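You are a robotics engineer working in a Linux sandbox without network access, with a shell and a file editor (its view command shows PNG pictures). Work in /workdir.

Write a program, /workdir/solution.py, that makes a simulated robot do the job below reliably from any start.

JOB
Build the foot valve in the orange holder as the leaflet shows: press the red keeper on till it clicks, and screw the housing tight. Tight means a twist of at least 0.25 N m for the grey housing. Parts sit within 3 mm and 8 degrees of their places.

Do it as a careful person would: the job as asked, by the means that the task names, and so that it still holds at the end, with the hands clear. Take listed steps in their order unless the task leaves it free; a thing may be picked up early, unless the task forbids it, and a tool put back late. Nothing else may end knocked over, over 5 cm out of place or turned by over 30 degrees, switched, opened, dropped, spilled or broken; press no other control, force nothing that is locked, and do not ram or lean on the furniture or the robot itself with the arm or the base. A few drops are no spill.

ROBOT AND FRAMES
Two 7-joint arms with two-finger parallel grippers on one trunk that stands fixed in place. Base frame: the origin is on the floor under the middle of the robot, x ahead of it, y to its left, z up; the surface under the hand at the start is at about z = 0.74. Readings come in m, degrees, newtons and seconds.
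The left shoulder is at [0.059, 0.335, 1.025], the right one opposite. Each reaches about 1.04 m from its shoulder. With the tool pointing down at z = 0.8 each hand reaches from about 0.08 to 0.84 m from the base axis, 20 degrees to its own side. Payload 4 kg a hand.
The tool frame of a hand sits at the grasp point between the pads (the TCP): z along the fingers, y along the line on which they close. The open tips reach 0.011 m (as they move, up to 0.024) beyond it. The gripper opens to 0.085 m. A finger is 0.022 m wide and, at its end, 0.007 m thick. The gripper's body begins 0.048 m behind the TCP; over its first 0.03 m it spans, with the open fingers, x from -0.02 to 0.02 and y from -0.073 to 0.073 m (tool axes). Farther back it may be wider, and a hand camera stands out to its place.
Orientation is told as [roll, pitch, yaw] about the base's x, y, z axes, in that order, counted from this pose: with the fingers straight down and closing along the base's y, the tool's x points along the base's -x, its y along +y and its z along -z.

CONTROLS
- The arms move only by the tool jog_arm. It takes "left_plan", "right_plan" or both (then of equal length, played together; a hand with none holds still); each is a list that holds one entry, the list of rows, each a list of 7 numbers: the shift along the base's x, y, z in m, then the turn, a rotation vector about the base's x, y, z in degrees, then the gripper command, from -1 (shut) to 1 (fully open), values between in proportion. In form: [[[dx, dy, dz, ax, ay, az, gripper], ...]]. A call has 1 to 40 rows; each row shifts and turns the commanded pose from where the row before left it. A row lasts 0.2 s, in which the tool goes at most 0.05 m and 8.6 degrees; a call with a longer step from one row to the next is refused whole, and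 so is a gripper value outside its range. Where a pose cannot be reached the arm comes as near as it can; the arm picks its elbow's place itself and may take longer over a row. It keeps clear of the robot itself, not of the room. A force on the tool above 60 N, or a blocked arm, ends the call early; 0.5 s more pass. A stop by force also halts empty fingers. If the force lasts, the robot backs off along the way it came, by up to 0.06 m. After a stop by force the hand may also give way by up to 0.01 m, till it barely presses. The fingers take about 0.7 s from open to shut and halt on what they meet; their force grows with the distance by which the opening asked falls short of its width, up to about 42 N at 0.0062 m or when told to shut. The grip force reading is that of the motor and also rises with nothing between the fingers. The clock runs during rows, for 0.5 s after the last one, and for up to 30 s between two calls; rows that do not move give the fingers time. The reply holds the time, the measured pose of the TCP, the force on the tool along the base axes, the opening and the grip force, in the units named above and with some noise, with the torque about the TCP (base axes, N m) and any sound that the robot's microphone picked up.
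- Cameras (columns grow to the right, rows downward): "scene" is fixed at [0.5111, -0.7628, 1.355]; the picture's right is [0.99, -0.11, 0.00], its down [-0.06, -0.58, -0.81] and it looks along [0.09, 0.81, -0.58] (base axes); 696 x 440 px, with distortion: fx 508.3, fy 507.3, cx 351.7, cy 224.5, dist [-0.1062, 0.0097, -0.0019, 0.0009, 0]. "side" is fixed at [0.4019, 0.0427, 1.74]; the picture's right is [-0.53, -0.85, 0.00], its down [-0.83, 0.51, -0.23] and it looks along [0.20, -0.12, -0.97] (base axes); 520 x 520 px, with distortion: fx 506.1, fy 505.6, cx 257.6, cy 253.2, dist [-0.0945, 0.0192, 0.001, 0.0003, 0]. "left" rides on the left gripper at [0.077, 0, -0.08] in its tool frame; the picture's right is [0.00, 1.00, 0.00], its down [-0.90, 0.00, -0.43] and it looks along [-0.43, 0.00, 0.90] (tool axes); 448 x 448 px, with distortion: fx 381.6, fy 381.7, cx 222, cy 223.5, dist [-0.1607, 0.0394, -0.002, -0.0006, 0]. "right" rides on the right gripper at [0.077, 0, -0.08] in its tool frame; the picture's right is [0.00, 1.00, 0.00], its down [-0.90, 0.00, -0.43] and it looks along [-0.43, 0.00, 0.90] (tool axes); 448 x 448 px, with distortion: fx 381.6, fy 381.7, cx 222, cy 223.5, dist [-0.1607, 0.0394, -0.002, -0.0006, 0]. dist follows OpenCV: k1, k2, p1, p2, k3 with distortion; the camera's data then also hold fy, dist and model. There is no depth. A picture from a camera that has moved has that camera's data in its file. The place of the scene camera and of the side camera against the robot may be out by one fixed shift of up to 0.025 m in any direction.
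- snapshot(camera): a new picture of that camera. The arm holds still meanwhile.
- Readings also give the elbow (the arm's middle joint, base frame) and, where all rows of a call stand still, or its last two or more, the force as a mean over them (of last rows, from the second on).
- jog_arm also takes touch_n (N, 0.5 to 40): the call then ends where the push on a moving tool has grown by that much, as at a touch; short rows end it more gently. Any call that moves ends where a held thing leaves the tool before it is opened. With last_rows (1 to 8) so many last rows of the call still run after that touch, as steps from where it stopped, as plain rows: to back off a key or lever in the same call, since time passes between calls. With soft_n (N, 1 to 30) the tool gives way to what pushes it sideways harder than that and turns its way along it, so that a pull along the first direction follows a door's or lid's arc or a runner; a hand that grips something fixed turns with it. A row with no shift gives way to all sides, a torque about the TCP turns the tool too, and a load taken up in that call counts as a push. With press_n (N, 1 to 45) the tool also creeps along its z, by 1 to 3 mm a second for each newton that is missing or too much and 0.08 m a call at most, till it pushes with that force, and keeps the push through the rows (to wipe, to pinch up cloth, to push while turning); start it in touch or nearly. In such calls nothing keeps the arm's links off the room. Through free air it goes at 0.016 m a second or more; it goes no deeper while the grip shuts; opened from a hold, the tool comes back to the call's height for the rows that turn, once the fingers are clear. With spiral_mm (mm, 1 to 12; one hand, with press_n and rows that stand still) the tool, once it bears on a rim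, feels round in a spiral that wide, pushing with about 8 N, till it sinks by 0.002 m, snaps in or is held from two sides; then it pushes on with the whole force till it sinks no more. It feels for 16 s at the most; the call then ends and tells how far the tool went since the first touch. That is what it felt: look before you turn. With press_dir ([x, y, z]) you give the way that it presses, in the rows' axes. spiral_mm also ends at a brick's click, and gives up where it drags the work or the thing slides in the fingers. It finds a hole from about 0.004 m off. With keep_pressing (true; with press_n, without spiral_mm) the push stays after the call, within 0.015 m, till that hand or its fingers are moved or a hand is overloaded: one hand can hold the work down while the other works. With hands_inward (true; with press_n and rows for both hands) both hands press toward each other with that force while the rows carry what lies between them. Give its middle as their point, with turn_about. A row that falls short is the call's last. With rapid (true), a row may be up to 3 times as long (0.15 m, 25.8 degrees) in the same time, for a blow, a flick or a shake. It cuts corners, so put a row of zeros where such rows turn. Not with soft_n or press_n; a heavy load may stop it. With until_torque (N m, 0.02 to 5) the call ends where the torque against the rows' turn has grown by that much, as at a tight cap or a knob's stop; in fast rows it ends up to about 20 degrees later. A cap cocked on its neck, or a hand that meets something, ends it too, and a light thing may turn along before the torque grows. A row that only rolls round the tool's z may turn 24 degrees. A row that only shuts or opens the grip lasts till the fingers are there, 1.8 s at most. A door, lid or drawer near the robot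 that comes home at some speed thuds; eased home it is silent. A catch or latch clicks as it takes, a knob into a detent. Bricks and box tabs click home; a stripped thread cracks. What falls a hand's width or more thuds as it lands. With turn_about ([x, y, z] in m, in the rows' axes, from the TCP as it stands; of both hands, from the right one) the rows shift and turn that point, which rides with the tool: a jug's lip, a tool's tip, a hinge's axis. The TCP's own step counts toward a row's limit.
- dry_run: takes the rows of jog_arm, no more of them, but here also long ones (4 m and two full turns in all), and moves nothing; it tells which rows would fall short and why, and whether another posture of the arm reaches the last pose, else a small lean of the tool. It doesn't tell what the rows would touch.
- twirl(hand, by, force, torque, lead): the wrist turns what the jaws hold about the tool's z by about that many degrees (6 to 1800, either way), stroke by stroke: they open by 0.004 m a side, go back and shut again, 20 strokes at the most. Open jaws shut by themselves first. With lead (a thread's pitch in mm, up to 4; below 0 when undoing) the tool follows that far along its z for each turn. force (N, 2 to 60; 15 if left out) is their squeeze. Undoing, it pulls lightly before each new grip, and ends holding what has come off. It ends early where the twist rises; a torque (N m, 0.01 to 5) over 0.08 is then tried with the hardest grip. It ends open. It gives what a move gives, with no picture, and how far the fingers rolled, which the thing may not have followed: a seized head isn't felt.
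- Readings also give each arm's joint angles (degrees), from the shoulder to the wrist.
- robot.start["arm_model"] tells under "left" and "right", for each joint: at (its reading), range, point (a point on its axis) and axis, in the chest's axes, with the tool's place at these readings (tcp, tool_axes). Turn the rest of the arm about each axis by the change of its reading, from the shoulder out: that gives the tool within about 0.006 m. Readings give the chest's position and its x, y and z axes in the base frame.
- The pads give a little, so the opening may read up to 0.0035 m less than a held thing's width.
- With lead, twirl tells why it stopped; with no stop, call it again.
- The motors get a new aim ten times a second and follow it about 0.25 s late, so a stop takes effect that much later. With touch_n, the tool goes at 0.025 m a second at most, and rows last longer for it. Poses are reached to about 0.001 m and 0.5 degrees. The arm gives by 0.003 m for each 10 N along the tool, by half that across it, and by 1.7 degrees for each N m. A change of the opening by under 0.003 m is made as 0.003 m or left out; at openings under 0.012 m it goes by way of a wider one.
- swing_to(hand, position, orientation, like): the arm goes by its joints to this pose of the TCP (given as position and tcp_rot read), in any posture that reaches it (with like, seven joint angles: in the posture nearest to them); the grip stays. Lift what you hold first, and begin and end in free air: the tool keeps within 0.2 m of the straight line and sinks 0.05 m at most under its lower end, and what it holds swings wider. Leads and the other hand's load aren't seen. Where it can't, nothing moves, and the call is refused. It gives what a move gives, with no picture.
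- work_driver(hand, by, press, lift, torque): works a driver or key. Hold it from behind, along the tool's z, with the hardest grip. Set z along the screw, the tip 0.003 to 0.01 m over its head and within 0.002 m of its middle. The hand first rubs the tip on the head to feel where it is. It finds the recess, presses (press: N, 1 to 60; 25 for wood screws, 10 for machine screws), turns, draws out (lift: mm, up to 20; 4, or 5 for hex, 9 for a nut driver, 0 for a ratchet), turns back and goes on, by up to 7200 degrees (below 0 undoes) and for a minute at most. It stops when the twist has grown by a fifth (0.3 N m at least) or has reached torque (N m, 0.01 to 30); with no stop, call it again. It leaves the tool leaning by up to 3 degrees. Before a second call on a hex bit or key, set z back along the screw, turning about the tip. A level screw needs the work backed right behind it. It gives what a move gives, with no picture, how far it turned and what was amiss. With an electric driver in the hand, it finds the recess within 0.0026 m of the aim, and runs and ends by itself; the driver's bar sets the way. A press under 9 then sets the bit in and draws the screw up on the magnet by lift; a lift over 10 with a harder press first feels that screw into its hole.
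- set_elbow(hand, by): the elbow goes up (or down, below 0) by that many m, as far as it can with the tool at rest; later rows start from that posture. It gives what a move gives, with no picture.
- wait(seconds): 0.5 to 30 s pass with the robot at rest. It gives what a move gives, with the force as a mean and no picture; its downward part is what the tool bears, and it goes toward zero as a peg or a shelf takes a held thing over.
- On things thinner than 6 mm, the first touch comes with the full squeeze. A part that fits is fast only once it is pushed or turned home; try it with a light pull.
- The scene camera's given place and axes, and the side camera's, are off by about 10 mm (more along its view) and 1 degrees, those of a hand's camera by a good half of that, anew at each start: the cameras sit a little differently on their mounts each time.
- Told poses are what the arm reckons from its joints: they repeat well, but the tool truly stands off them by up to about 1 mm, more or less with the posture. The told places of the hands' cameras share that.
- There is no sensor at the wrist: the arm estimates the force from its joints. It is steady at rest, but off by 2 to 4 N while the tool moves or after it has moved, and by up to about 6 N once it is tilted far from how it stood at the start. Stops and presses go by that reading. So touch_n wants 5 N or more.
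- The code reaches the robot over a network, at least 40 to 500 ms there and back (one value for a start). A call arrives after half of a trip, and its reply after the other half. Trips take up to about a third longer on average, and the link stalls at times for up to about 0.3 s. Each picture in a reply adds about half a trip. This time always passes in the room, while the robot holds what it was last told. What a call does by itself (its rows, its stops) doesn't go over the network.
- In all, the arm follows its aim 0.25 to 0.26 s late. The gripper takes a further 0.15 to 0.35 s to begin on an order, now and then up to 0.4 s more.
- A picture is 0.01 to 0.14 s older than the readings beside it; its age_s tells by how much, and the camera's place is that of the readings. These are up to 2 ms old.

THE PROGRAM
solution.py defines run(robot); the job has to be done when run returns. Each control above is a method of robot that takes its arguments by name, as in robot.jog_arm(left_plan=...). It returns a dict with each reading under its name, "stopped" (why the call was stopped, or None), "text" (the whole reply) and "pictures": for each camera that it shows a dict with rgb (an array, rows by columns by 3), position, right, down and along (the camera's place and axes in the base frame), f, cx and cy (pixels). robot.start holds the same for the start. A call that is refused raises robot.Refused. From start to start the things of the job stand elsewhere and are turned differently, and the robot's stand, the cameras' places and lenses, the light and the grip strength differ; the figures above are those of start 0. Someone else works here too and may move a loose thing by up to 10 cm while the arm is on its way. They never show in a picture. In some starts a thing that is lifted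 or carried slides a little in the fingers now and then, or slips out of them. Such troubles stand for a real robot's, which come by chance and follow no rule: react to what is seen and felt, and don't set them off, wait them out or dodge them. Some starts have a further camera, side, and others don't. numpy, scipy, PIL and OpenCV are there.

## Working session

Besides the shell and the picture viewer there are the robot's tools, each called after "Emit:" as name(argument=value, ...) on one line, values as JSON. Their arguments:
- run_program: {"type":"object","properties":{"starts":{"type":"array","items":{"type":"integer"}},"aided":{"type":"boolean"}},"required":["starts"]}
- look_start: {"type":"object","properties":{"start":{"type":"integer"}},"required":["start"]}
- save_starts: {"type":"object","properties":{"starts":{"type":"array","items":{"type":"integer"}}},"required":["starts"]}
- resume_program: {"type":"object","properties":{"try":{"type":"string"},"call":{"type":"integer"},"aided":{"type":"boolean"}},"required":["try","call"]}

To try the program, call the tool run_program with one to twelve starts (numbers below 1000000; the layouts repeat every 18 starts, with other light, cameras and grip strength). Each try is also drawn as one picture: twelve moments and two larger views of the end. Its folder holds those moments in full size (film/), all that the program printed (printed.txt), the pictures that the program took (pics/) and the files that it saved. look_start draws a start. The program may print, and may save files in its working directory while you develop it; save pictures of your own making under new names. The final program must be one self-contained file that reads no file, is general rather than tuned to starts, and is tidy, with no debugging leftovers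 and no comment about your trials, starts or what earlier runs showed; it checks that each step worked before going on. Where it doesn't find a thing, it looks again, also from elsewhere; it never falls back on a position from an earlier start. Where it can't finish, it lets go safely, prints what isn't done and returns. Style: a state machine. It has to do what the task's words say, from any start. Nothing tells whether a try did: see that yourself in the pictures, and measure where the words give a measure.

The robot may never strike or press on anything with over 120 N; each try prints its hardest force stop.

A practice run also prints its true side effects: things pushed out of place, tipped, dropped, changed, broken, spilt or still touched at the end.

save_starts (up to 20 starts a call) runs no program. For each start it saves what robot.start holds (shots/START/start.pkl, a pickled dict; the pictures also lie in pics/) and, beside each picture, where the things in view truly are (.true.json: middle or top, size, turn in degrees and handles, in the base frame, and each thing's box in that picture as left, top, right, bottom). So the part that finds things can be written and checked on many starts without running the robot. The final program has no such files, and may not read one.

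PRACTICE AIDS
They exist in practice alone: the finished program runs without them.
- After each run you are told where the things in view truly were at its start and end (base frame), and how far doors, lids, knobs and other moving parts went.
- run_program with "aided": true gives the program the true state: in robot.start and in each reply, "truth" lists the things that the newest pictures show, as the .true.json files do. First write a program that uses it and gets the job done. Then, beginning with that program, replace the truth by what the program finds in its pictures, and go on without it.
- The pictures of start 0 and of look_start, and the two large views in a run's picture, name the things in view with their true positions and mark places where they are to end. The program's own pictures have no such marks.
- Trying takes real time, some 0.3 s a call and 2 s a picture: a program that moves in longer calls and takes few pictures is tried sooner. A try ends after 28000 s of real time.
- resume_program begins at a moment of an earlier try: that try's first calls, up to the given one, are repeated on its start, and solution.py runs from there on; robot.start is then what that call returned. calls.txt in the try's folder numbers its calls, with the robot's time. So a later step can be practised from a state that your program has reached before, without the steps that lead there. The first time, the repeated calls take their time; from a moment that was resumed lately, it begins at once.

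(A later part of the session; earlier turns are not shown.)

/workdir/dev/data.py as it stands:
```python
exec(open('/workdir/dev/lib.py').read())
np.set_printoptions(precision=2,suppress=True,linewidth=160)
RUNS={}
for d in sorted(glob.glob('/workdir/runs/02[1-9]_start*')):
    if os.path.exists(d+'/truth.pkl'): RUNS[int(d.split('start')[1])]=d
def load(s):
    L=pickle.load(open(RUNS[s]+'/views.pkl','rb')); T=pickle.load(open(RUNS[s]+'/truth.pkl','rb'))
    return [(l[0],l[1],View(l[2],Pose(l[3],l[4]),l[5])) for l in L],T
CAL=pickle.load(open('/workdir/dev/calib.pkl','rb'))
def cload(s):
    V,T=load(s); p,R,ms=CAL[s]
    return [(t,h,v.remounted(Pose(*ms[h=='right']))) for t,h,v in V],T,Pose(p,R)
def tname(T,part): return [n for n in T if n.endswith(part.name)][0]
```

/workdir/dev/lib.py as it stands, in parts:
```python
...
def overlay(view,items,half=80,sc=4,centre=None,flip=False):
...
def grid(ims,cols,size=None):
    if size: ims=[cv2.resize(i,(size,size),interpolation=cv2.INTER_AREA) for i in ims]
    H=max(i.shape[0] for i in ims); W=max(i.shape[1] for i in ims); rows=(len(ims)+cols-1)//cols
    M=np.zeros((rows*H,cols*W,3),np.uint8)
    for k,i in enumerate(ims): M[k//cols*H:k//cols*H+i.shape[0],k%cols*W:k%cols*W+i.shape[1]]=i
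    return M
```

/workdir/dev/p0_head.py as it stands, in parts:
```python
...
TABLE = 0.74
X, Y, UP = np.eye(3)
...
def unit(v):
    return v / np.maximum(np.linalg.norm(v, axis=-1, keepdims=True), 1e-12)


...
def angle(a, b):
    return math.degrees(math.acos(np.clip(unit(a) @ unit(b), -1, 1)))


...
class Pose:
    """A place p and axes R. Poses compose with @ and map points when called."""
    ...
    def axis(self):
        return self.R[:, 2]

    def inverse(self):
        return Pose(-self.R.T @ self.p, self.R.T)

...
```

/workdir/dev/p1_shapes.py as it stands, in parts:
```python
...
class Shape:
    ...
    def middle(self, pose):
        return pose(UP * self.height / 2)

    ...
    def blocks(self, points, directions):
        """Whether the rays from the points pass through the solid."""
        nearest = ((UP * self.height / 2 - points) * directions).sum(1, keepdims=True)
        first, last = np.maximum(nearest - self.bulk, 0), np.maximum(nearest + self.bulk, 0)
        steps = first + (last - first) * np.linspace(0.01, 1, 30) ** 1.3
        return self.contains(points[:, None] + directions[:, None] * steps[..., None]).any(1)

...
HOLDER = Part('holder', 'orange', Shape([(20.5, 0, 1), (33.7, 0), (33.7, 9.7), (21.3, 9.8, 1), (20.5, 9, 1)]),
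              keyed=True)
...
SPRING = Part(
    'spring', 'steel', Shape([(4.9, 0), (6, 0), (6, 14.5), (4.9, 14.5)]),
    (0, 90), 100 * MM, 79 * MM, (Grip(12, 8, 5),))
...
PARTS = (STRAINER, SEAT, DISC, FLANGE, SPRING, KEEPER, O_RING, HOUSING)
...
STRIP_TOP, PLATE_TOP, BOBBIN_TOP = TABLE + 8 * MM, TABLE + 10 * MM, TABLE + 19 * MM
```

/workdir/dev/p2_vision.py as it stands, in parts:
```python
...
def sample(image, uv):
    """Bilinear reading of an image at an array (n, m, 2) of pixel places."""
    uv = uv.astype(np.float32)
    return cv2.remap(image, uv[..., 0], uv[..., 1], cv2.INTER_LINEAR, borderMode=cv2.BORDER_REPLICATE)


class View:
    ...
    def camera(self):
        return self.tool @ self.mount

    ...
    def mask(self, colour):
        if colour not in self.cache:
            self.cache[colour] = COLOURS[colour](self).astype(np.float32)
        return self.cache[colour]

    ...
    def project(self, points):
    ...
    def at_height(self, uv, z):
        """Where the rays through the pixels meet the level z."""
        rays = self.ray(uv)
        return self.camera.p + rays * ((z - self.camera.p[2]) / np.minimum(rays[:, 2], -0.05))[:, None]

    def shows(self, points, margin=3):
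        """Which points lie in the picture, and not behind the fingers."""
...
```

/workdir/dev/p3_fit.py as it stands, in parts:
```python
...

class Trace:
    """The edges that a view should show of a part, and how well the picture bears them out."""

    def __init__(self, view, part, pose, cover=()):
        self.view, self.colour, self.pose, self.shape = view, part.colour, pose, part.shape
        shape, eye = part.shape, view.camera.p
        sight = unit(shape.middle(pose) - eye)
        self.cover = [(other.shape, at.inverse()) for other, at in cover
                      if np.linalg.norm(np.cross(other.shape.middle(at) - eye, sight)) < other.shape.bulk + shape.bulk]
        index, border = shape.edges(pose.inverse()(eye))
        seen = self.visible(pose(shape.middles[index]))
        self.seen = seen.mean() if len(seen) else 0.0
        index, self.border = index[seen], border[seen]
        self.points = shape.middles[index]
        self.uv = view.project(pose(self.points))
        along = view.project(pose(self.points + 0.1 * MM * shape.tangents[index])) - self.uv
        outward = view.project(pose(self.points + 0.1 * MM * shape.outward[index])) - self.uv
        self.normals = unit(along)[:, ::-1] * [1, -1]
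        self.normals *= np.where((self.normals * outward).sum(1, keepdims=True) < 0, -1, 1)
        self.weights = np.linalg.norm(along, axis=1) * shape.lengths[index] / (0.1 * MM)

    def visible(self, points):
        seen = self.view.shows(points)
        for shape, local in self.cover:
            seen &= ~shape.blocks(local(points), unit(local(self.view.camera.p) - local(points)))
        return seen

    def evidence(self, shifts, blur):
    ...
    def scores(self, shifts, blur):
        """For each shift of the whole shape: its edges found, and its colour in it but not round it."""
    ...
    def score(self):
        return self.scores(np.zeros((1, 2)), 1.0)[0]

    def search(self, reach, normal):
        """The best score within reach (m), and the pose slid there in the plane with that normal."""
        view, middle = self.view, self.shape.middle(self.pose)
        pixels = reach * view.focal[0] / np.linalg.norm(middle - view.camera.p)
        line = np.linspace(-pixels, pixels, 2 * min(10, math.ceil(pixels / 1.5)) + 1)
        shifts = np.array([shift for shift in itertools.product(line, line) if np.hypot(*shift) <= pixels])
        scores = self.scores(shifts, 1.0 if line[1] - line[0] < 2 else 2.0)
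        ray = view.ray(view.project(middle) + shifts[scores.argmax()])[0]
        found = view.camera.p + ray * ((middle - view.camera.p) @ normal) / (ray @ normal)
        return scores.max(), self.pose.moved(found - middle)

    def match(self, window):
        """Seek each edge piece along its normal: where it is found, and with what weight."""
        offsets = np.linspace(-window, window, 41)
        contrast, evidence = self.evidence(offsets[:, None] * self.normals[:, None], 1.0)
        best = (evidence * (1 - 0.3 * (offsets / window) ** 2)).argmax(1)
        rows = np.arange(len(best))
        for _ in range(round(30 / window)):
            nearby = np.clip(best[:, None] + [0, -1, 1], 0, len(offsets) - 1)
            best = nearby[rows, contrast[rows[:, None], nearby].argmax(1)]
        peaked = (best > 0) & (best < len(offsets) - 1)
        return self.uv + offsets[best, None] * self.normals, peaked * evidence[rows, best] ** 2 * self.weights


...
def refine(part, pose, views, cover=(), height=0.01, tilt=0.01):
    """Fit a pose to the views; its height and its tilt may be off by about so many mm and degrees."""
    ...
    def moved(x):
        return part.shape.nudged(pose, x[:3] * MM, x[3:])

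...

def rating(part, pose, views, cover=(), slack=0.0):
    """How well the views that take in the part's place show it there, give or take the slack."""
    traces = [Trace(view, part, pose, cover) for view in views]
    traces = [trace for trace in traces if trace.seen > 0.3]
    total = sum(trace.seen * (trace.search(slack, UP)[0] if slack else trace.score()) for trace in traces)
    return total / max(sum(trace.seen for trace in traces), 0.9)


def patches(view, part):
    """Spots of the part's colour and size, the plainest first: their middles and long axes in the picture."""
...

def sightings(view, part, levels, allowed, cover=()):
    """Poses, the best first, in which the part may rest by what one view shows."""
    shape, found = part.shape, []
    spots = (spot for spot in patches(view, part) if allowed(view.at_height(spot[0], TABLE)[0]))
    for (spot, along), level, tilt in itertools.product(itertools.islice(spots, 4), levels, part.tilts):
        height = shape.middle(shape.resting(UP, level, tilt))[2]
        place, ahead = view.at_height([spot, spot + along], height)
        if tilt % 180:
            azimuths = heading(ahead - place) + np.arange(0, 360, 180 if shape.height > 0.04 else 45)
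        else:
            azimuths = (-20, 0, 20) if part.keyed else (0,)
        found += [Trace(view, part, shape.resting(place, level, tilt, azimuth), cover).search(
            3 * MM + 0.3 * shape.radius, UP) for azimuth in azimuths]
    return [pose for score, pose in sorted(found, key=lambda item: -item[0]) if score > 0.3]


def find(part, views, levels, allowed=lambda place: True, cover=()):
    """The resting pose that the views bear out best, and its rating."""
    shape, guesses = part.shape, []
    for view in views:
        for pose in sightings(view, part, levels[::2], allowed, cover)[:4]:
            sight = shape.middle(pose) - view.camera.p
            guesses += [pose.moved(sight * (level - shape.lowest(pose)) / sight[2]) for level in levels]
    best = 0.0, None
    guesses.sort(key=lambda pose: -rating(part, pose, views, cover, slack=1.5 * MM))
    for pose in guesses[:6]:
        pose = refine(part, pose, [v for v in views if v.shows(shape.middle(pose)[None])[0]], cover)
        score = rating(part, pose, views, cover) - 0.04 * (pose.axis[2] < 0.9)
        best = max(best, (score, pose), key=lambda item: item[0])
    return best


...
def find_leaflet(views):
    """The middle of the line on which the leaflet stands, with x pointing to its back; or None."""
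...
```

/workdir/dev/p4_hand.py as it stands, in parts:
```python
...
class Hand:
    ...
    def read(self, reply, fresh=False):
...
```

View /tmp/a.png

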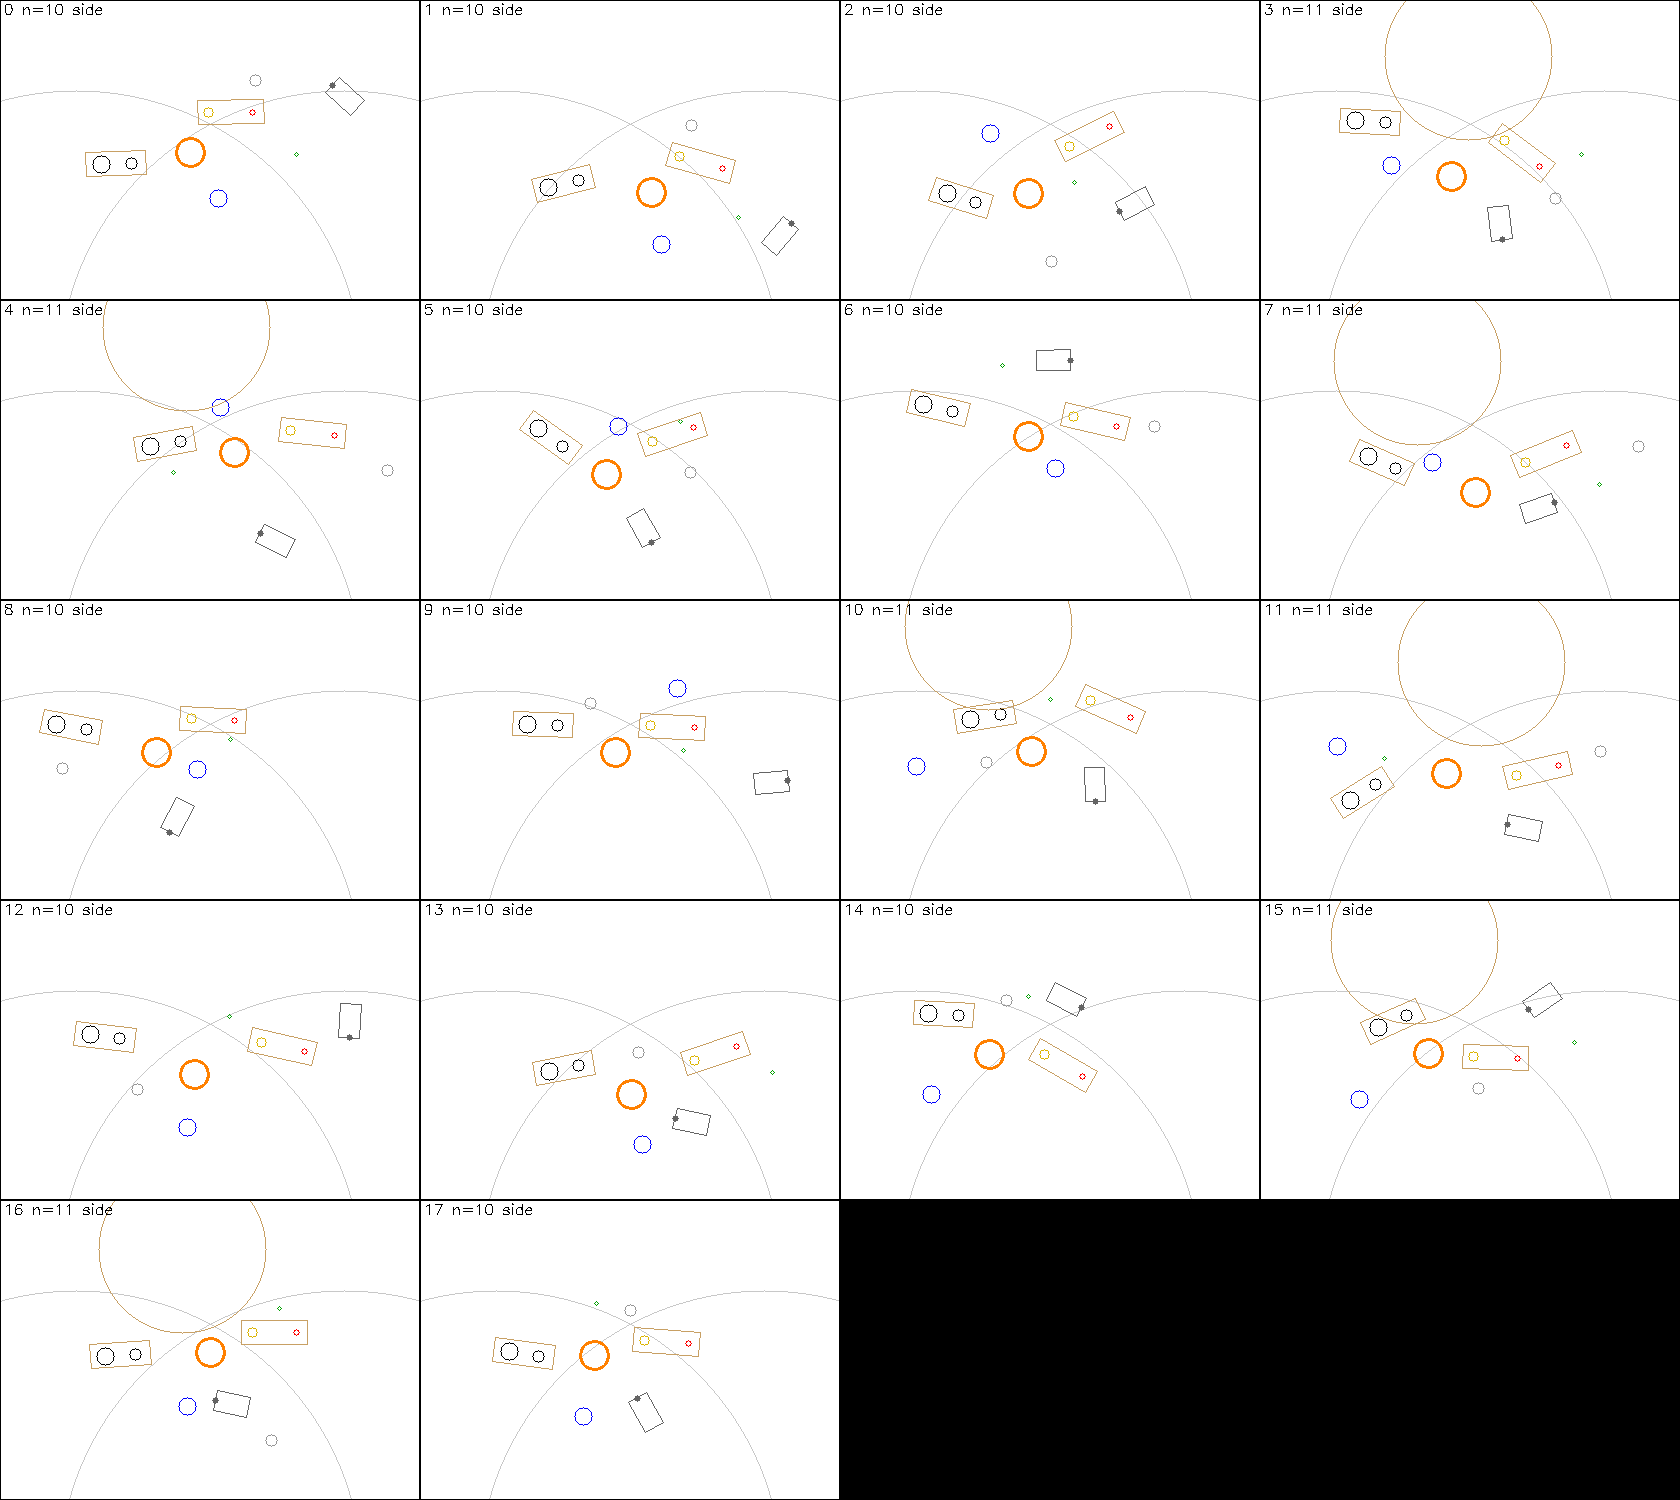

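```bash
cd /workdir; cat /tmp/m.py; cat > /tmp/s.py <<'E'
exec(open('dev/data.py').read())
import time
LEV=[TABLE,STRIP_TOP,BOBBIN_TOP,PLATE_TOP]
K={}
for s in sorted(RUNS):
    V,T,H=cload(s); sv=[v for t,h,v in V if t=='survey']
    Lf=find_leaflet(sv); known={HOLDER:H}
    def allowed(p):
        q=Lf.inverse()(p); r=np.abs(H.inverse()(p))[:2]-[.035,.045]; return (q[0]<0 or abs(q[1])>.33) and p[0]>.27 and abs(p[1])<.55 and np.linalg.norm(r)>.008
    for part in sorted(PARTS,key=lambda p:-p.shape.bulk):
        if part is SPRING: continue
        n=tname(T,part)
        sc,p=find(part,sv,LEV,allowed,[(a,b) for a,b in known.items() if a is not part]); known[part]=p
    K[s]=({a.name:(b.p,b.R) for a,b in known.items()},(Lf.p,Lf.R)); print(s,flush=True)
pickle.dump(K,open('dev/known.pkl','wb'))
E
time python /tmp/s.py
```

```text
exec(open('dev/data.py').read())
part={p.name:p for p in PARTS}[sys.argv[1]]; tag=sys.argv[2]; half=int(sys.argv[3]); ims=[]
for s in sorted(RUNS):
    V,T,H=cload(s); n=tname(T,part); c=np.array(T[n]['centre'])
    vs=[v for t,h,v in V if t==(n if tag=='close' else 'survey') and v.shows(c[None],20)[0]][:2]
    for v in vs:
        uv=v.project(c); sc=110/2/half; M=np.array([[sc,0,-(uv[0]-half)*sc],[0,sc,-(uv[1]-half)*sc]])
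        a=cv2.warpAffine(np.ascontiguousarray(v.rgb[...,::-1]),M,(110,110),flags=cv2.INTER_CUBIC); m=cv2.warpAffine((v.mask(part.colour)*255).astype(np.uint8),M,(110,110))
        cv2.putText(a,str(s),(2,10),0,.4,(255,0,0),1); ims.append(np.hstack([a,cv2.cvtColor(m,8)]))
cv2.imwrite(sys.argv[4],grid(ims,7))
18
19
20
21
22
23
24
25
26
28
30
31
32
33
34
real	5m19.540s
user	5m18.571s
sys	0m0.747s
```

```bash
cd /workdir; python /tmp/m.py spring survey 22 /tmp/a.png;  python /tmp/m.py spring close 30 /tmp/b.png
```

```text
(no output)
```

View /tmp/a.png

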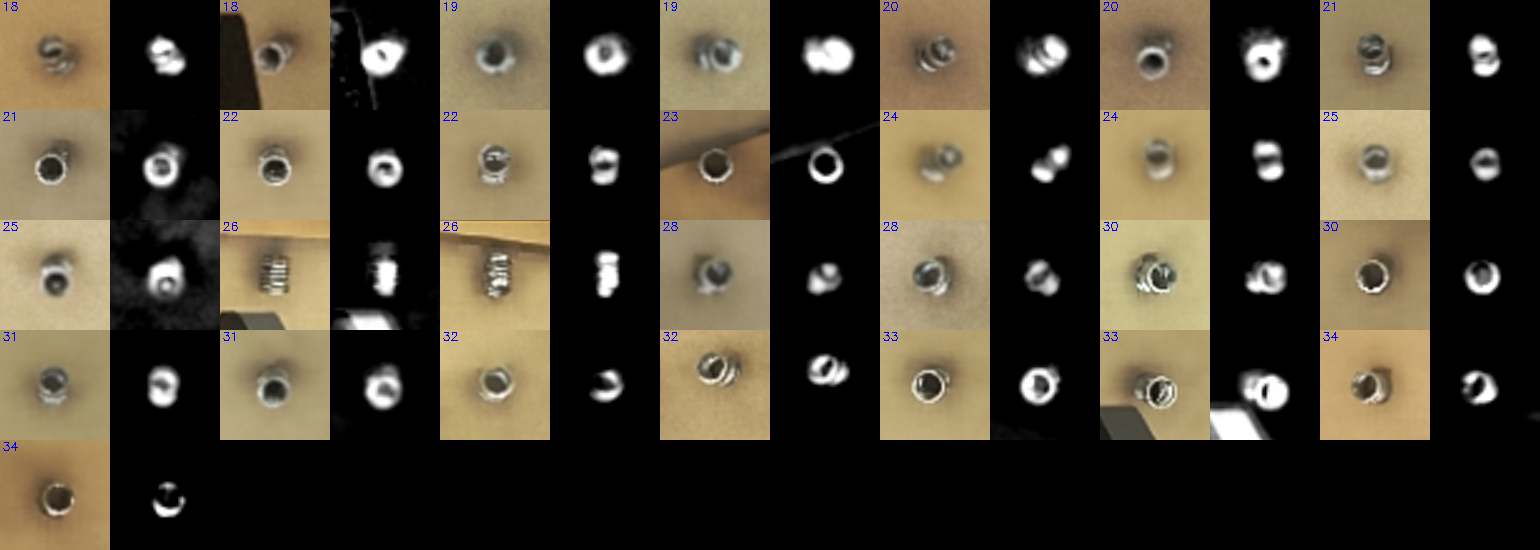

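View /tmp/b.png

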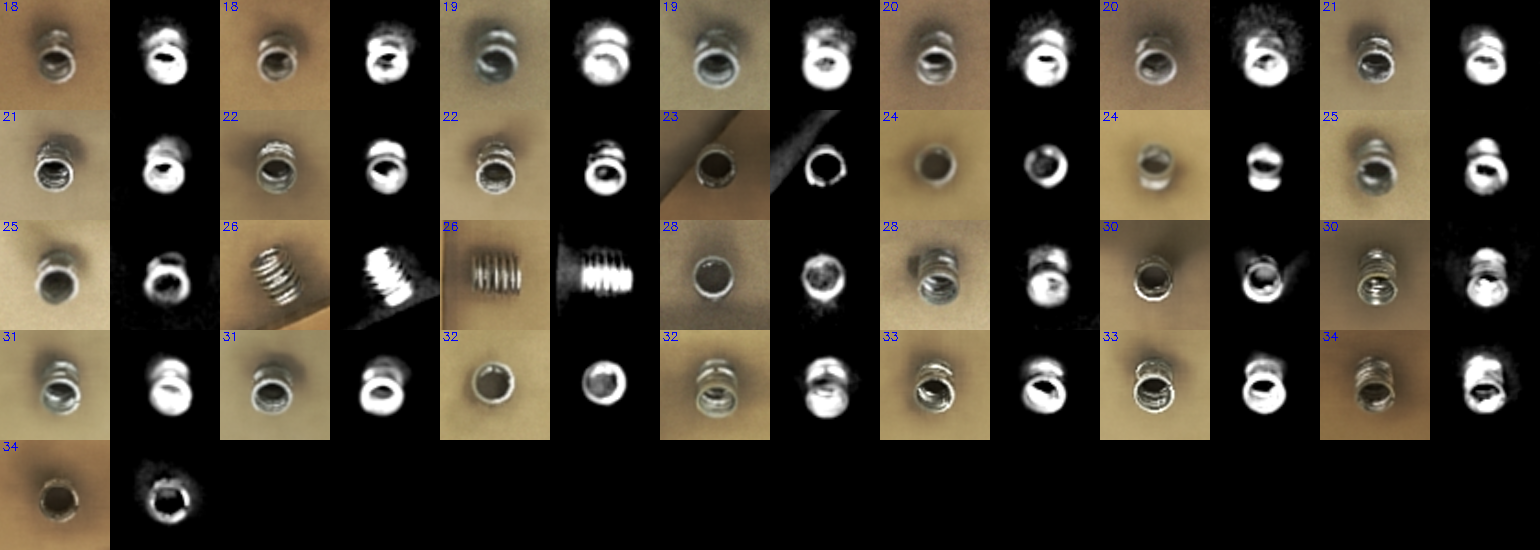

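```bash
cd /workdir; cat > /tmp/s.py <<'E'
exec(open('dev/data.py').read())
import time
LEV=[TABLE,STRIP_TOP,BOBBIN_TOP,PLATE_TOP]
K=pickle.load(open('dev/known.pkl','rb')); N={p.name:p for p in PARTS+(HOLDER,)}; ims=[]
for s in sorted(RUNS):
    V,T,H=cload(s); sv=[v for t,h,v in V if t=='survey']
    Lf=Pose(*K[s][1]); cover=[(N[n],Pose(*p)) for n,p in K[s][0].items()]
    def allowed(p):
        q=Lf.inverse()(p); r=np.abs(H.inverse()(p))[:2]-[.035,.045]; return (q[0]<0 or abs(q[1])>.33) and p[0]>.27 and abs(p[1])<.55 and np.linalg.norm(r)>.008
    c=np.array(T['steel spring']['centre'])
    for views in (sv,[v for t,h,v in V if t=='steel spring']):
        t0=time.time(); sc,p=find(SPRING,views,LEV,allowed,cover)
        if p is None: print(s,'none'); continue
        e=(SPRING.shape.middle(p)-c)*1e3
        tr=[Trace(v,SPRING,p,cover) for v in views]; tr=[t for t in tr if t.seen>.1]
        print(s,round(sc,2),e,'tilt',round(angle(p.axis,UP)),[(round(t.seen,2),round(t.score(),2)) for t in tr],round(time.time()-t0,1),'BAD' if np.abs(e).max()>2.5 else '',flush=True)
        if np.abs(e).max()>2.5:
            for t in tr[:2]:
                im=overlay(t.view,[(SPRING.shape,p)],30,3); cv2.putText(im,str(s),(2,12),0,.5,(255,0,0),1); ims.append(im)
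if ims: cv2.imwrite('/tmp/a.png',grid(ims,8))
E
time python /tmp/s.py
```

```text
18 1.1 [196.07  98.07   0.25] tilt 0 [(np.float64(0.64), np.float64(1.24)), (np.float64(0.72), np.float64(1.05)), (np.float64(0.49), np.float64(0.98))] 3.4 BAD
18 1.2 [-0.02 -0.31  0.25] tilt 0 [(np.float64(1.0), np.float64(1.22)), (np.float64(1.0), np.float64(1.17))] 0.7 
19 1.07 [-0.12 -0.09  0.25] tilt 0 [(np.float64(1.0), np.float64(1.07)), (np.float64(1.0), np.float64(1.06))] 3.3 
19 1.14 [-0.31 -0.61  0.25] tilt 0 [(np.float64(1.0), np.float64(1.1)), (np.float64(1.0), np.float64(1.18))] 0.8 
20 1.06 [-0.11  0.19  0.25] tilt 0 [(np.float64(1.0), np.float64(0.97)), (np.float64(1.0), np.float64(1.09)), (np.float64(1.0), np.float64(1.11))] 3.6 
20 1.16 [-0.29  0.    0.25] tilt 0 [(np.float64(1.0), np.float64(1.2)), (np.float64(1.0), np.float64(1.11))] 0.8 
21 1.04 [-121.28   62.43   -1.  ] tilt 90 [(np.float64(0.39), np.float64(1.22)), (np.float64(0.15), np.float64(1.5)), (np.float64(0.37), np.float64(1.33))] 3.8 BAD
21 1.22 [-0.16  0.38  0.25] tilt 0 [(np.float64(1.0), np.float64(1.16)), (np.float64(1.0), np.float64(1.27))] 0.5 
22 1.11 [-0.14  0.35  0.25] tilt 0 [(np.float64(1.0), np.float64(1.12)), (np.float64(1.0), np.float64(1.1)), (np.float64(1.0), np.float64(1.1))] 3.1 
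22 1.17 [-0.3   0.13  0.25] tilt 0 [(np.float64(1.0), np.float64(1.2)), (np.float64(1.0), np.float64(1.14))] 0.8 
23 1.0 [-131.1   -33.17   -9.  ] tilt 90 [(np.float64(0.37), np.float64(0.85)), (np.float64(0.16), np.float64(1.44)), (np.float64(0.31), np.float64(1.97))] 3.5 BAD
23 0.69 [-124.55  -17.94    1.  ] tilt 90 [(np.float64(0.92), np.float64(0.73))] 0.4 BAD
24 0.96 [-240.07 -132.34   -1.  ] tilt 90 [(np.float64(0.64), np.float64(0.85)), (np.float64(0.62), np.float64(1.16))] 3.5 BAD
24 1.11 [-0.1  -0.04  0.25] tilt 0 [(np.float64(1.0), np.float64(1.09)), (np.float64(1.0), np.float64(1.13))] 0.7 
25 0.78 [ 94.23 -86.72   7.  ] tilt 90 [(np.float64(0.78), np.float64(0.85)), (np.float64(0.87), np.float64(0.79))] 3.6 BAD
25 0.94 [-0.18 -0.16  0.25] tilt 0 [(np.float64(1.0), np.float64(0.98)), (np.float64(1.0), np.float64(0.91))] 0.6 
26 0.71 [-64.88 421.86  10.  ] tilt 90 [(np.float64(0.68), np.float64(0.83)), (np.float64(0.86), np.float64(0.68))] 3.1 BAD
26 0.74 [-0.13  2.76  0.  ] tilt 90 [(np.float64(1.0), np.float64(0.88)), (np.float64(1.0), np.float64(0.68))] 0.8 BAD
28 1.33 [-250.   -104.16   18.  ] tilt 90 [(np.float64(0.49), np.float64(1.58)), (np.float64(0.74), np.float64(1.23))] 3.0 BAD
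28 1.21 [-0.77  0.58  0.25] tilt 0 [(np.float64(1.0), np.float64(1.21)), (np.float64(1.0), np.float64(1.22))] 0.6 
30 1.12 [-192.7   232.06   -1.  ] tilt 90 [(np.float64(0.56), np.float64(1.06)), (np.float64(0.54), np.float64(1.27))] 3.8 BAD
30 1.07 [-0.66  0.67  0.25] tilt 0 [(np.float64(1.0), np.float64(1.13)), (np.float64(1.0), np.float64(1.01))] 0.7 
31 1.22 [ 41.91 333.73  -1.  ] tilt 90 [(np.float64(0.11), np.float64(1.38)), (np.float64(0.54), np.float64(1.44)), (np.float64(0.19), np.float64(1.34)), (np.float64(0.54), np.float64(1.08))] 3.4 BAD
31 1.22 [-1.34  0.58  0.25] tilt 0 [(np.float64(1.0), np.float64(1.26)), (np.float64(1.0), np.float64(1.18))] 0.5 
32 1.02 [-232.85  233.74   -1.  ] tilt 90 [(np.float64(0.64), np.float64(1.17)), (np.float64(0.58), np.float64(0.94))] 3.0 BAD
32 1.27 [0.66 0.31 0.25] tilt 0 [(np.float64(1.0), np.float64(1.23)), (np.float64(1.0), np.float64(1.31))] 0.8 
33 0.99 [-1.15 -0.33  0.25] tilt 0 [(np.float64(1.0), np.float64(0.77)), (np.float64(1.0), np.float64(0.83)), (np.float64(0.89), np.float64(1.27)), (np.float64(1.0), np.float64(1.11))] 3.6 
33 1.35 [0.22 0.32 0.25] tilt 0 [(np.float64(1.0), np.float64(1.3)), (np.float64(1.0), np.float64(1.41))] 0.6 
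34 0.97 [-245.63  214.49   -1.  ] tilt 90 [(np.float64(0.26), np.float64(1.71)), (np.float64(0.37), np.float64(0.92)), (np.float64(0.61), np.float64(1.07))] 3.7 BAD
34 1.22 [-1.51 -0.12  0.25] tilt 0 [(np.float64(1.0), np.float64(1.34)), (np.float64(1.0), np.float64(1.11))] 0.6 
real	1m8.596s
user	1m8.375s
sys	0m0.395s
```

View /tmp/a.png

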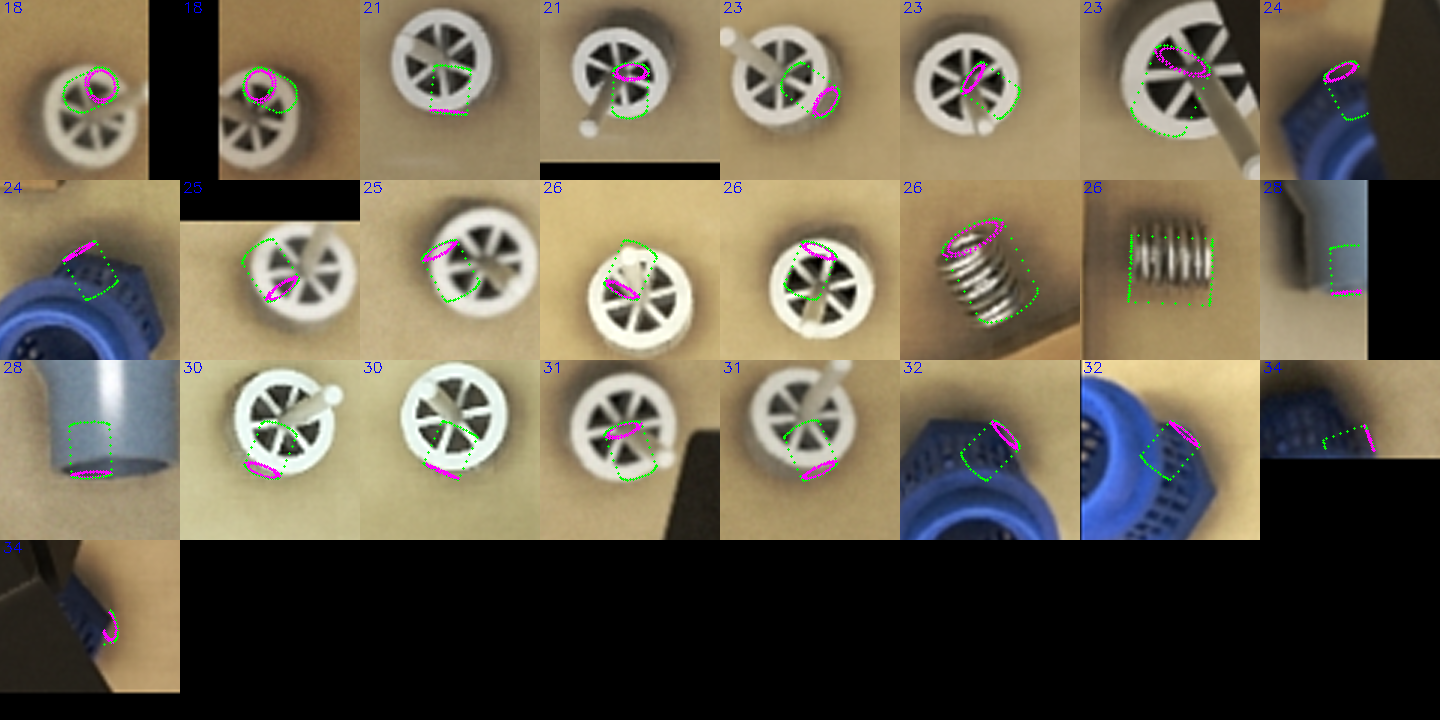

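```bash
cd /workdir; python - <<'E'
import re
p='dev/p3_fit.py'; s=open(p).read()
s=s.replace('''        shape, eye = part.shape, view.camera.p
        sight =''','''        shape, eye = part.shape, view.camera.p
        self.blur = 2.0 if part is SPRING and abs(pose.axis[2]) < 0.5 else 1.0
        sight =''')
s=s.replace("return self.scores(np.zeros((1, 2)), 1.0)[0]","return self.scores(np.zeros((1, 2)), self.blur)[0]")
s=s.replace("self.scores(shifts, 1.0 if line[1] - line[0] < 2 else 2.0)","self.scores(shifts, self.blur if line[1] - line[0] < 2 else 2.0)")
s=s.replace("self.normals[:, None], 1.0)","self.normals[:, None], self.blur)")
s=s.replace('''def sightings(view, part, levels, allowed, cover=()):
    """Poses, the best first, in which the part may rest by what one view shows."""
    shape, found = part.shape, []
    spots = (spot for spot in patches(view, part) if allowed(view.at_height(spot[0], TABLE)[0]))
''','''def taken(place, margin, cover):
    """Whether one of the parts stands on the place, or within the margin of it."""
    return any(np.hypot(*(pose(part.shape.skin) - place)[:, :2].T).min() < margin for part, pose in cover)


def sightings(view, part, levels, allowed, cover=()):
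    """Poses, the best first, in which the part may rest by what one view shows."""
    def open_ground(spot):
        place = view.at_height(spot[0], STRIP_TOP)
        return allowed(place[0]) and not hidden(place, view.camera.p, cover)[0]

    shape, found = part.shape, []
    spots = filter(open_ground, patches(view, part))
''')
s=s.replace('''        score = rating(part, pose, views, cover) - 0.04 * (pose.axis[2] < 0.9)
        best = max(best, (score, pose), key=lambda item: item[0])
''','''        score = rating(part, pose, views, cover) - 0.04 * (pose.axis[2] < 0.9)
        if score > best[0] and allowed(shape.middle(pose)):
            best = score, pose
''')
s=s.replace('''    guesses.sort(key''','''    guesses = [pose for pose in guesses if not taken(shape.middle(pose), 0.8 * shape.radius, cover)]
    guesses.sort(key''')
s=s.replace('''class Trace:
''','''def hidden(points, eye, cover):
    """Which points the parts, given as (part, pose), hide from the eye."""
    blocked = np.zeros(len(points), bool)
    for part, pose in cover:
        local = pose.inverse()
        blocked |= part.shape.blocks(local(points), unit(local(eye) - local(points)))
    return blocked


class Trace:
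''')
s=s.replace('''[(other.shape, at.inverse()) for other, at in cover''','''[(other, at) for other, at in cover''')
s=s.replace('''        seen = self.view.shows(points)
        for shape, local in self.cover:
            seen &= ~shape.blocks(local(points), unit(local(self.view.camera.p) - local(points)))
        return seen
''','''        return self.view.shows(points) & ~hidden(points, self.view.camera.p, self.cover)
''')
open(p,'w').write(s)
E
sed -i 's/\[(round(t.seen,2),round(t.score(),2)) for t in tr\]/np.array([(t.seen,t.score()) for t in tr]).ravel()/' /tmp/s.py; time python /tmp/s.py
```

```text
18 1.07 [ 1.41 -0.12 -1.  ] tilt 90 [1.   0.92 0.95 1.28 0.69 1.06 1.   1.18] 3.4 
18 1.2 [-0.08 -0.31  0.25] tilt 0 [1.   1.22 1.   1.17] 0.7 
19 1.18 [ 0.12 -0.63 -1.  ] tilt 90 [1.   1.16 1.   1.28] 2.3 
19 1.14 [-0.32 -0.64  0.25] tilt 0 [1.   1.1  1.   1.18] 0.6 
20 1.04 [ 0.84 -1.41 -1.  ] tilt 90 [1.   1.02 1.   1.12 1.   1.09] 2.4 
20 1.16 [-0.29  0.    0.25] tilt 0 [1.   1.2  1.   1.11] 0.9 
21 1.19 [0.38 1.13 0.25] tilt 0 [1.   1.12 1.   1.12 1.   1.35] 2.7 
21 1.22 [-0.16  0.38  0.25] tilt 0 [1.   1.16 1.   1.27] 0.5 
22 1.11 [-0.14  0.35  0.25] tilt 0 [1.   1.12 1.   1.1  1.   1.1 ] 2.4 
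22 1.17 [-0.31  0.13  0.25] tilt 0 [1.   1.2  1.   1.14] 0.7 
23 1.18 [-0.19  0.14  0.25] tilt 0 [0.15 1.17 0.76 1.13 1.   1.22] 2.0 
23 1.21 [-1.27  0.73 -7.75] tilt 0 [1.   1.21] 0.3 BAD
24 0.88 [ 2.02 -3.42 -1.  ] tilt 90 [1.   1.18 1.   0.78 0.8  0.76] 2.9 BAD
24 1.11 [-0.1  -0.04  0.25] tilt 0 [1.   1.09 1.   1.13] 0.7 
25 0.91 [-0.14 -0.25 -1.  ] tilt 90 [1.   0.79 1.   1.11] 2.4 
25 0.95 [-0.05 -0.11  0.25] tilt 0 [1.  1.  1.  0.9] 0.7 
26 0.96 [-0.08  1.4  -0.  ] tilt 90 [0.83 1.03 1.   1.06 1.   1.   0.81 0.89] 3.3 
26 0.85 [0.08 3.5  0.  ] tilt 90 [1.   0.95 1.   0.83] 0.7 BAD
28 0.85 [ 0.43  1.12 -1.  ] tilt 90 [1.   0.87 1.   0.9 ] 1.7 
28 1.21 [-0.77  0.59  0.25] tilt 0 [1.   1.21 1.   1.22] 0.9 
30 1.13 [ 235.72 -429.82   -1.  ] tilt 90 [0.75 1.42] 2.5 BAD
30 1.07 [-0.66  0.67  0.25] tilt 0 [1.   1.13 1.   1.01] 0.7 
31 1.08 [-0.29  0.86  0.25] tilt 0 [1.   1.12 1.   1.03] 1.7 
31 1.22 [-1.34  0.58  0.25] tilt 0 [1.   1.26 1.   1.18] 0.5 
32 0.72 [142.99 242.21   7.  ] tilt 90 [1.   0.58 1.   0.94] 2.7 BAD
32 1.27 [0.65 0.33 0.25] tilt 0 [1.   1.22 1.   1.31] 0.6 
33 0.98 [-1.31 -0.28  0.25] tilt 0 [1.   0.75 1.   0.81 0.87 1.3  1.   1.11] 3.0 
33 1.35 [0.22 0.32 0.25] tilt 0 [1.   1.3  1.   1.41] 0.4 
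34 0.88 [-1.71  0.6   8.25] tilt 0 [1.   0.93 1.   0.84] 2.7 BAD
34 1.22 [-1.51 -0.12  0.25] tilt 0 [1.   1.34 1.   1.11] 0.6 
real	0m54.979s
user	0m54.643s
sys	0m0.512s
```

View /tmp/a.png

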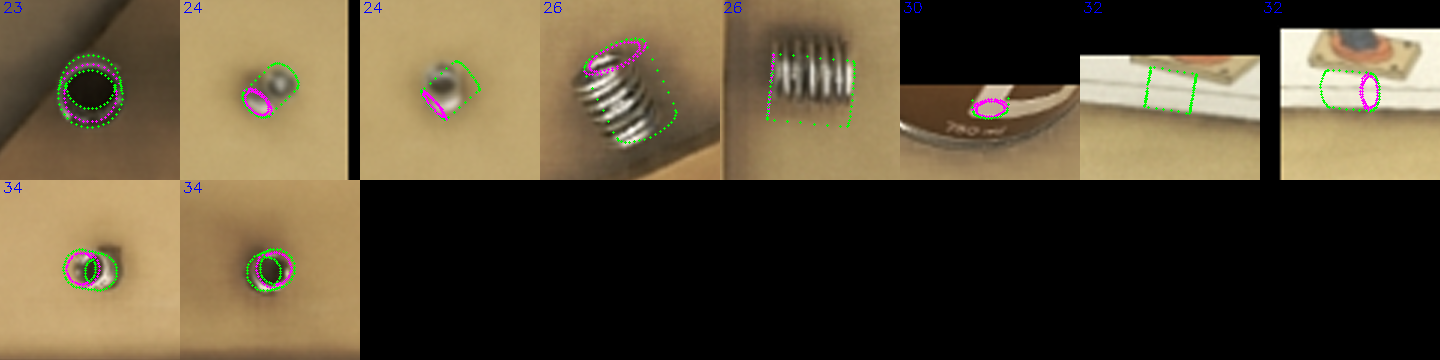

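```bash
cd /workdir; python - <<'E'
p='dev/p3_fit.py'; s=open(p).read()
s=s.replace('''        self.blur = 2.0 if part is SPRING and abs(pose.axis[2]) < 0.5 else 1.0
''','')
s=s.replace("return self.scores(np.zeros((1, 2)), self.blur)[0]","return self.scores(np.zeros((1, 2)), 1.0)[0]")
s=s.replace("self.scores(shifts, self.blur if line[1] - line[0] < 2 else 2.0)","self.scores(shifts, 1.0 if line[1] - line[0] < 2 else 2.0)")
s=s.replace("self.normals[:, None], self.blur)","self.normals[:, None], 1.0)")
s=s.replace('''def rating(''','''def centred(part, pose, views):
    """A lying part moved across its axis to the middle of its colour, for sides too ragged to fit."""
    across = unit(np.cross(UP, pose.axis))
    offsets = np.linspace(-1.8, 1.8, 37) * part.shape.radius
    points = pose(np.linspace(0.15, 0.85, 9)[:, None] * UP * part.shape.height)[:, None] + offsets[:, None] * across
    profile = sum(sample(view.mask(part.colour), view.project(points)).mean(0) for view in views)
    return pose.moved(across * np.average(offsets, weights=profile ** 2 + 1e-6))


def rating(''')
s=s.replace('''        pose = refine(part, pose, [v for v in views if v.shows(shape.middle(pose)[None])[0]], cover)
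        score = rating(part, pose, views, cover) - 0.04 * (pose.axis[2] < 0.9)
        if score > best[0] and allowed(shape.middle(pose)):
            best = score, pose
''','''        showing = [view for view in views if view.shows(shape.middle(pose)[None])[0]]
        pose = refine(part, pose, showing, cover)
        score = rating(part, pose, views, cover) - 0.04 * (pose.axis[2] < 0.9)
        if score > best[0] and showing and allowed(shape.middle(pose)):
            best = score, centred(part, pose, showing) if part is SPRING and pose.axis[2] < 0.5 else pose
''')
open(p,'w').write(s)
E
sed -i 's/(q\[0\]<0 or/(q[0]<-.008 or/; s/p\[0\]>.27/.93>p[0]>.27/' /tmp/s.py; time python /tmp/s.py
```

```text
18 1.08 [0.05 0.54 0.25] tilt 0 [1.   1.01 0.95 1.29 0.77 0.93 1.   1.08] 3.4 
18 1.2 [-0.02 -0.31  0.25] tilt 0 [1.   1.22 1.   1.17] 0.7 
19 1.07 [-0.07 -0.16  0.25] tilt 0 [1.   1.07 1.   1.07] 2.5 
19 1.14 [-0.31 -0.61  0.25] tilt 0 [1.   1.1  1.   1.18] 0.7 
20 1.06 [-0.11  0.19  0.25] tilt 0 [1.   0.97 1.   1.09 1.   1.11] 2.8 
20 1.16 [-0.29  0.    0.25] tilt 0 [1.   1.2  1.   1.11] 0.9 
21 1.19 [0.38 1.13 0.25] tilt 0 [1.   1.12 1.   1.12 1.   1.35] 2.9 
21 1.22 [-0.16  0.38  0.25] tilt 0 [1.   1.16 1.   1.27] 0.6 
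22 1.11 [-0.14  0.35  0.25] tilt 0 [1.   1.12 1.   1.1  1.   1.1 ] 2.5 
22 1.17 [-0.3   0.13  0.25] tilt 0 [1.   1.2  1.   1.14] 0.7 
23 1.18 [-0.19  0.14  0.25] tilt 0 [0.15 1.17 0.76 1.13 1.   1.22] 2.1 
23 1.21 [-1.27  0.73 -7.75] tilt 0 [1.   1.21] 0.4 BAD
24 0.97 [ 2.23 -1.45  0.25] tilt 0 [1.   0.86 1.   1.07 0.25 0.89] 3.3 
24 1.11 [-0.1  -0.04  0.25] tilt 0 [1.   1.09 1.   1.13] 0.6 
25 0.86 [0.46 0.02 0.25] tilt 0 [1.   0.8  1.   0.93 0.12 0.44] 2.5 
25 0.95 [-0.05 -0.11  0.25] tilt 0 [1.  1.  1.  0.9] 0.8 
26 0.78 [-0.56 -0.74 -0.  ] tilt 90 [0.85 0.72 1.   0.99 1.   0.79 0.81 0.69] 3.5 
26 0.74 [-0.28  0.48  0.  ] tilt 90 [1.   0.79 1.   0.63] 0.8 
28 0.82 [-0.48  1.39  0.25] tilt 0 [1.   0.74 1.   0.9 ] 1.6 
28 1.21 [-0.77  0.58  0.25] tilt 0 [1.   1.21 1.   1.22] 0.6 
30 1.03 [-0.49  0.86  0.25] tilt 0 [1.   0.99 1.   1.07] 2.9 
30 1.07 [-0.66  0.67  0.25] tilt 0 [1.   1.13 1.   1.01] 0.7 
31 1.08 [-0.29  0.86  0.25] tilt 0 [1.   1.12 1.   1.03] 1.8 
31 1.22 [-1.34  0.58  0.25] tilt 0 [1.   1.26 1.   1.18] 0.5 
32 0.59 [ 3.09 -1.8  -1.  ] tilt 90 [1.   0.55 1.   0.62] 2.6 BAD
32 1.27 [0.65 0.33 0.25] tilt 0 [1.   1.22 1.   1.31] 0.8 
33 0.99 [-1.15 -0.33  0.25] tilt 0 [1.   0.77 1.   0.83 0.89 1.27 1.   1.11] 3.2 
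33 1.35 [0.22 0.32 0.25] tilt 0 [1.   1.3  1.   1.41] 0.4 
34 0.89 [-1.7   0.57  8.25] tilt 0 [1.   0.94 1.   0.83] 2.7 BAD
34 1.22 [-1.51 -0.12  0.25] tilt 0 [1.   1.34 1.   1.11] 0.6 
real	0m58.412s
user	0m57.835s
sys	0m0.582s
```

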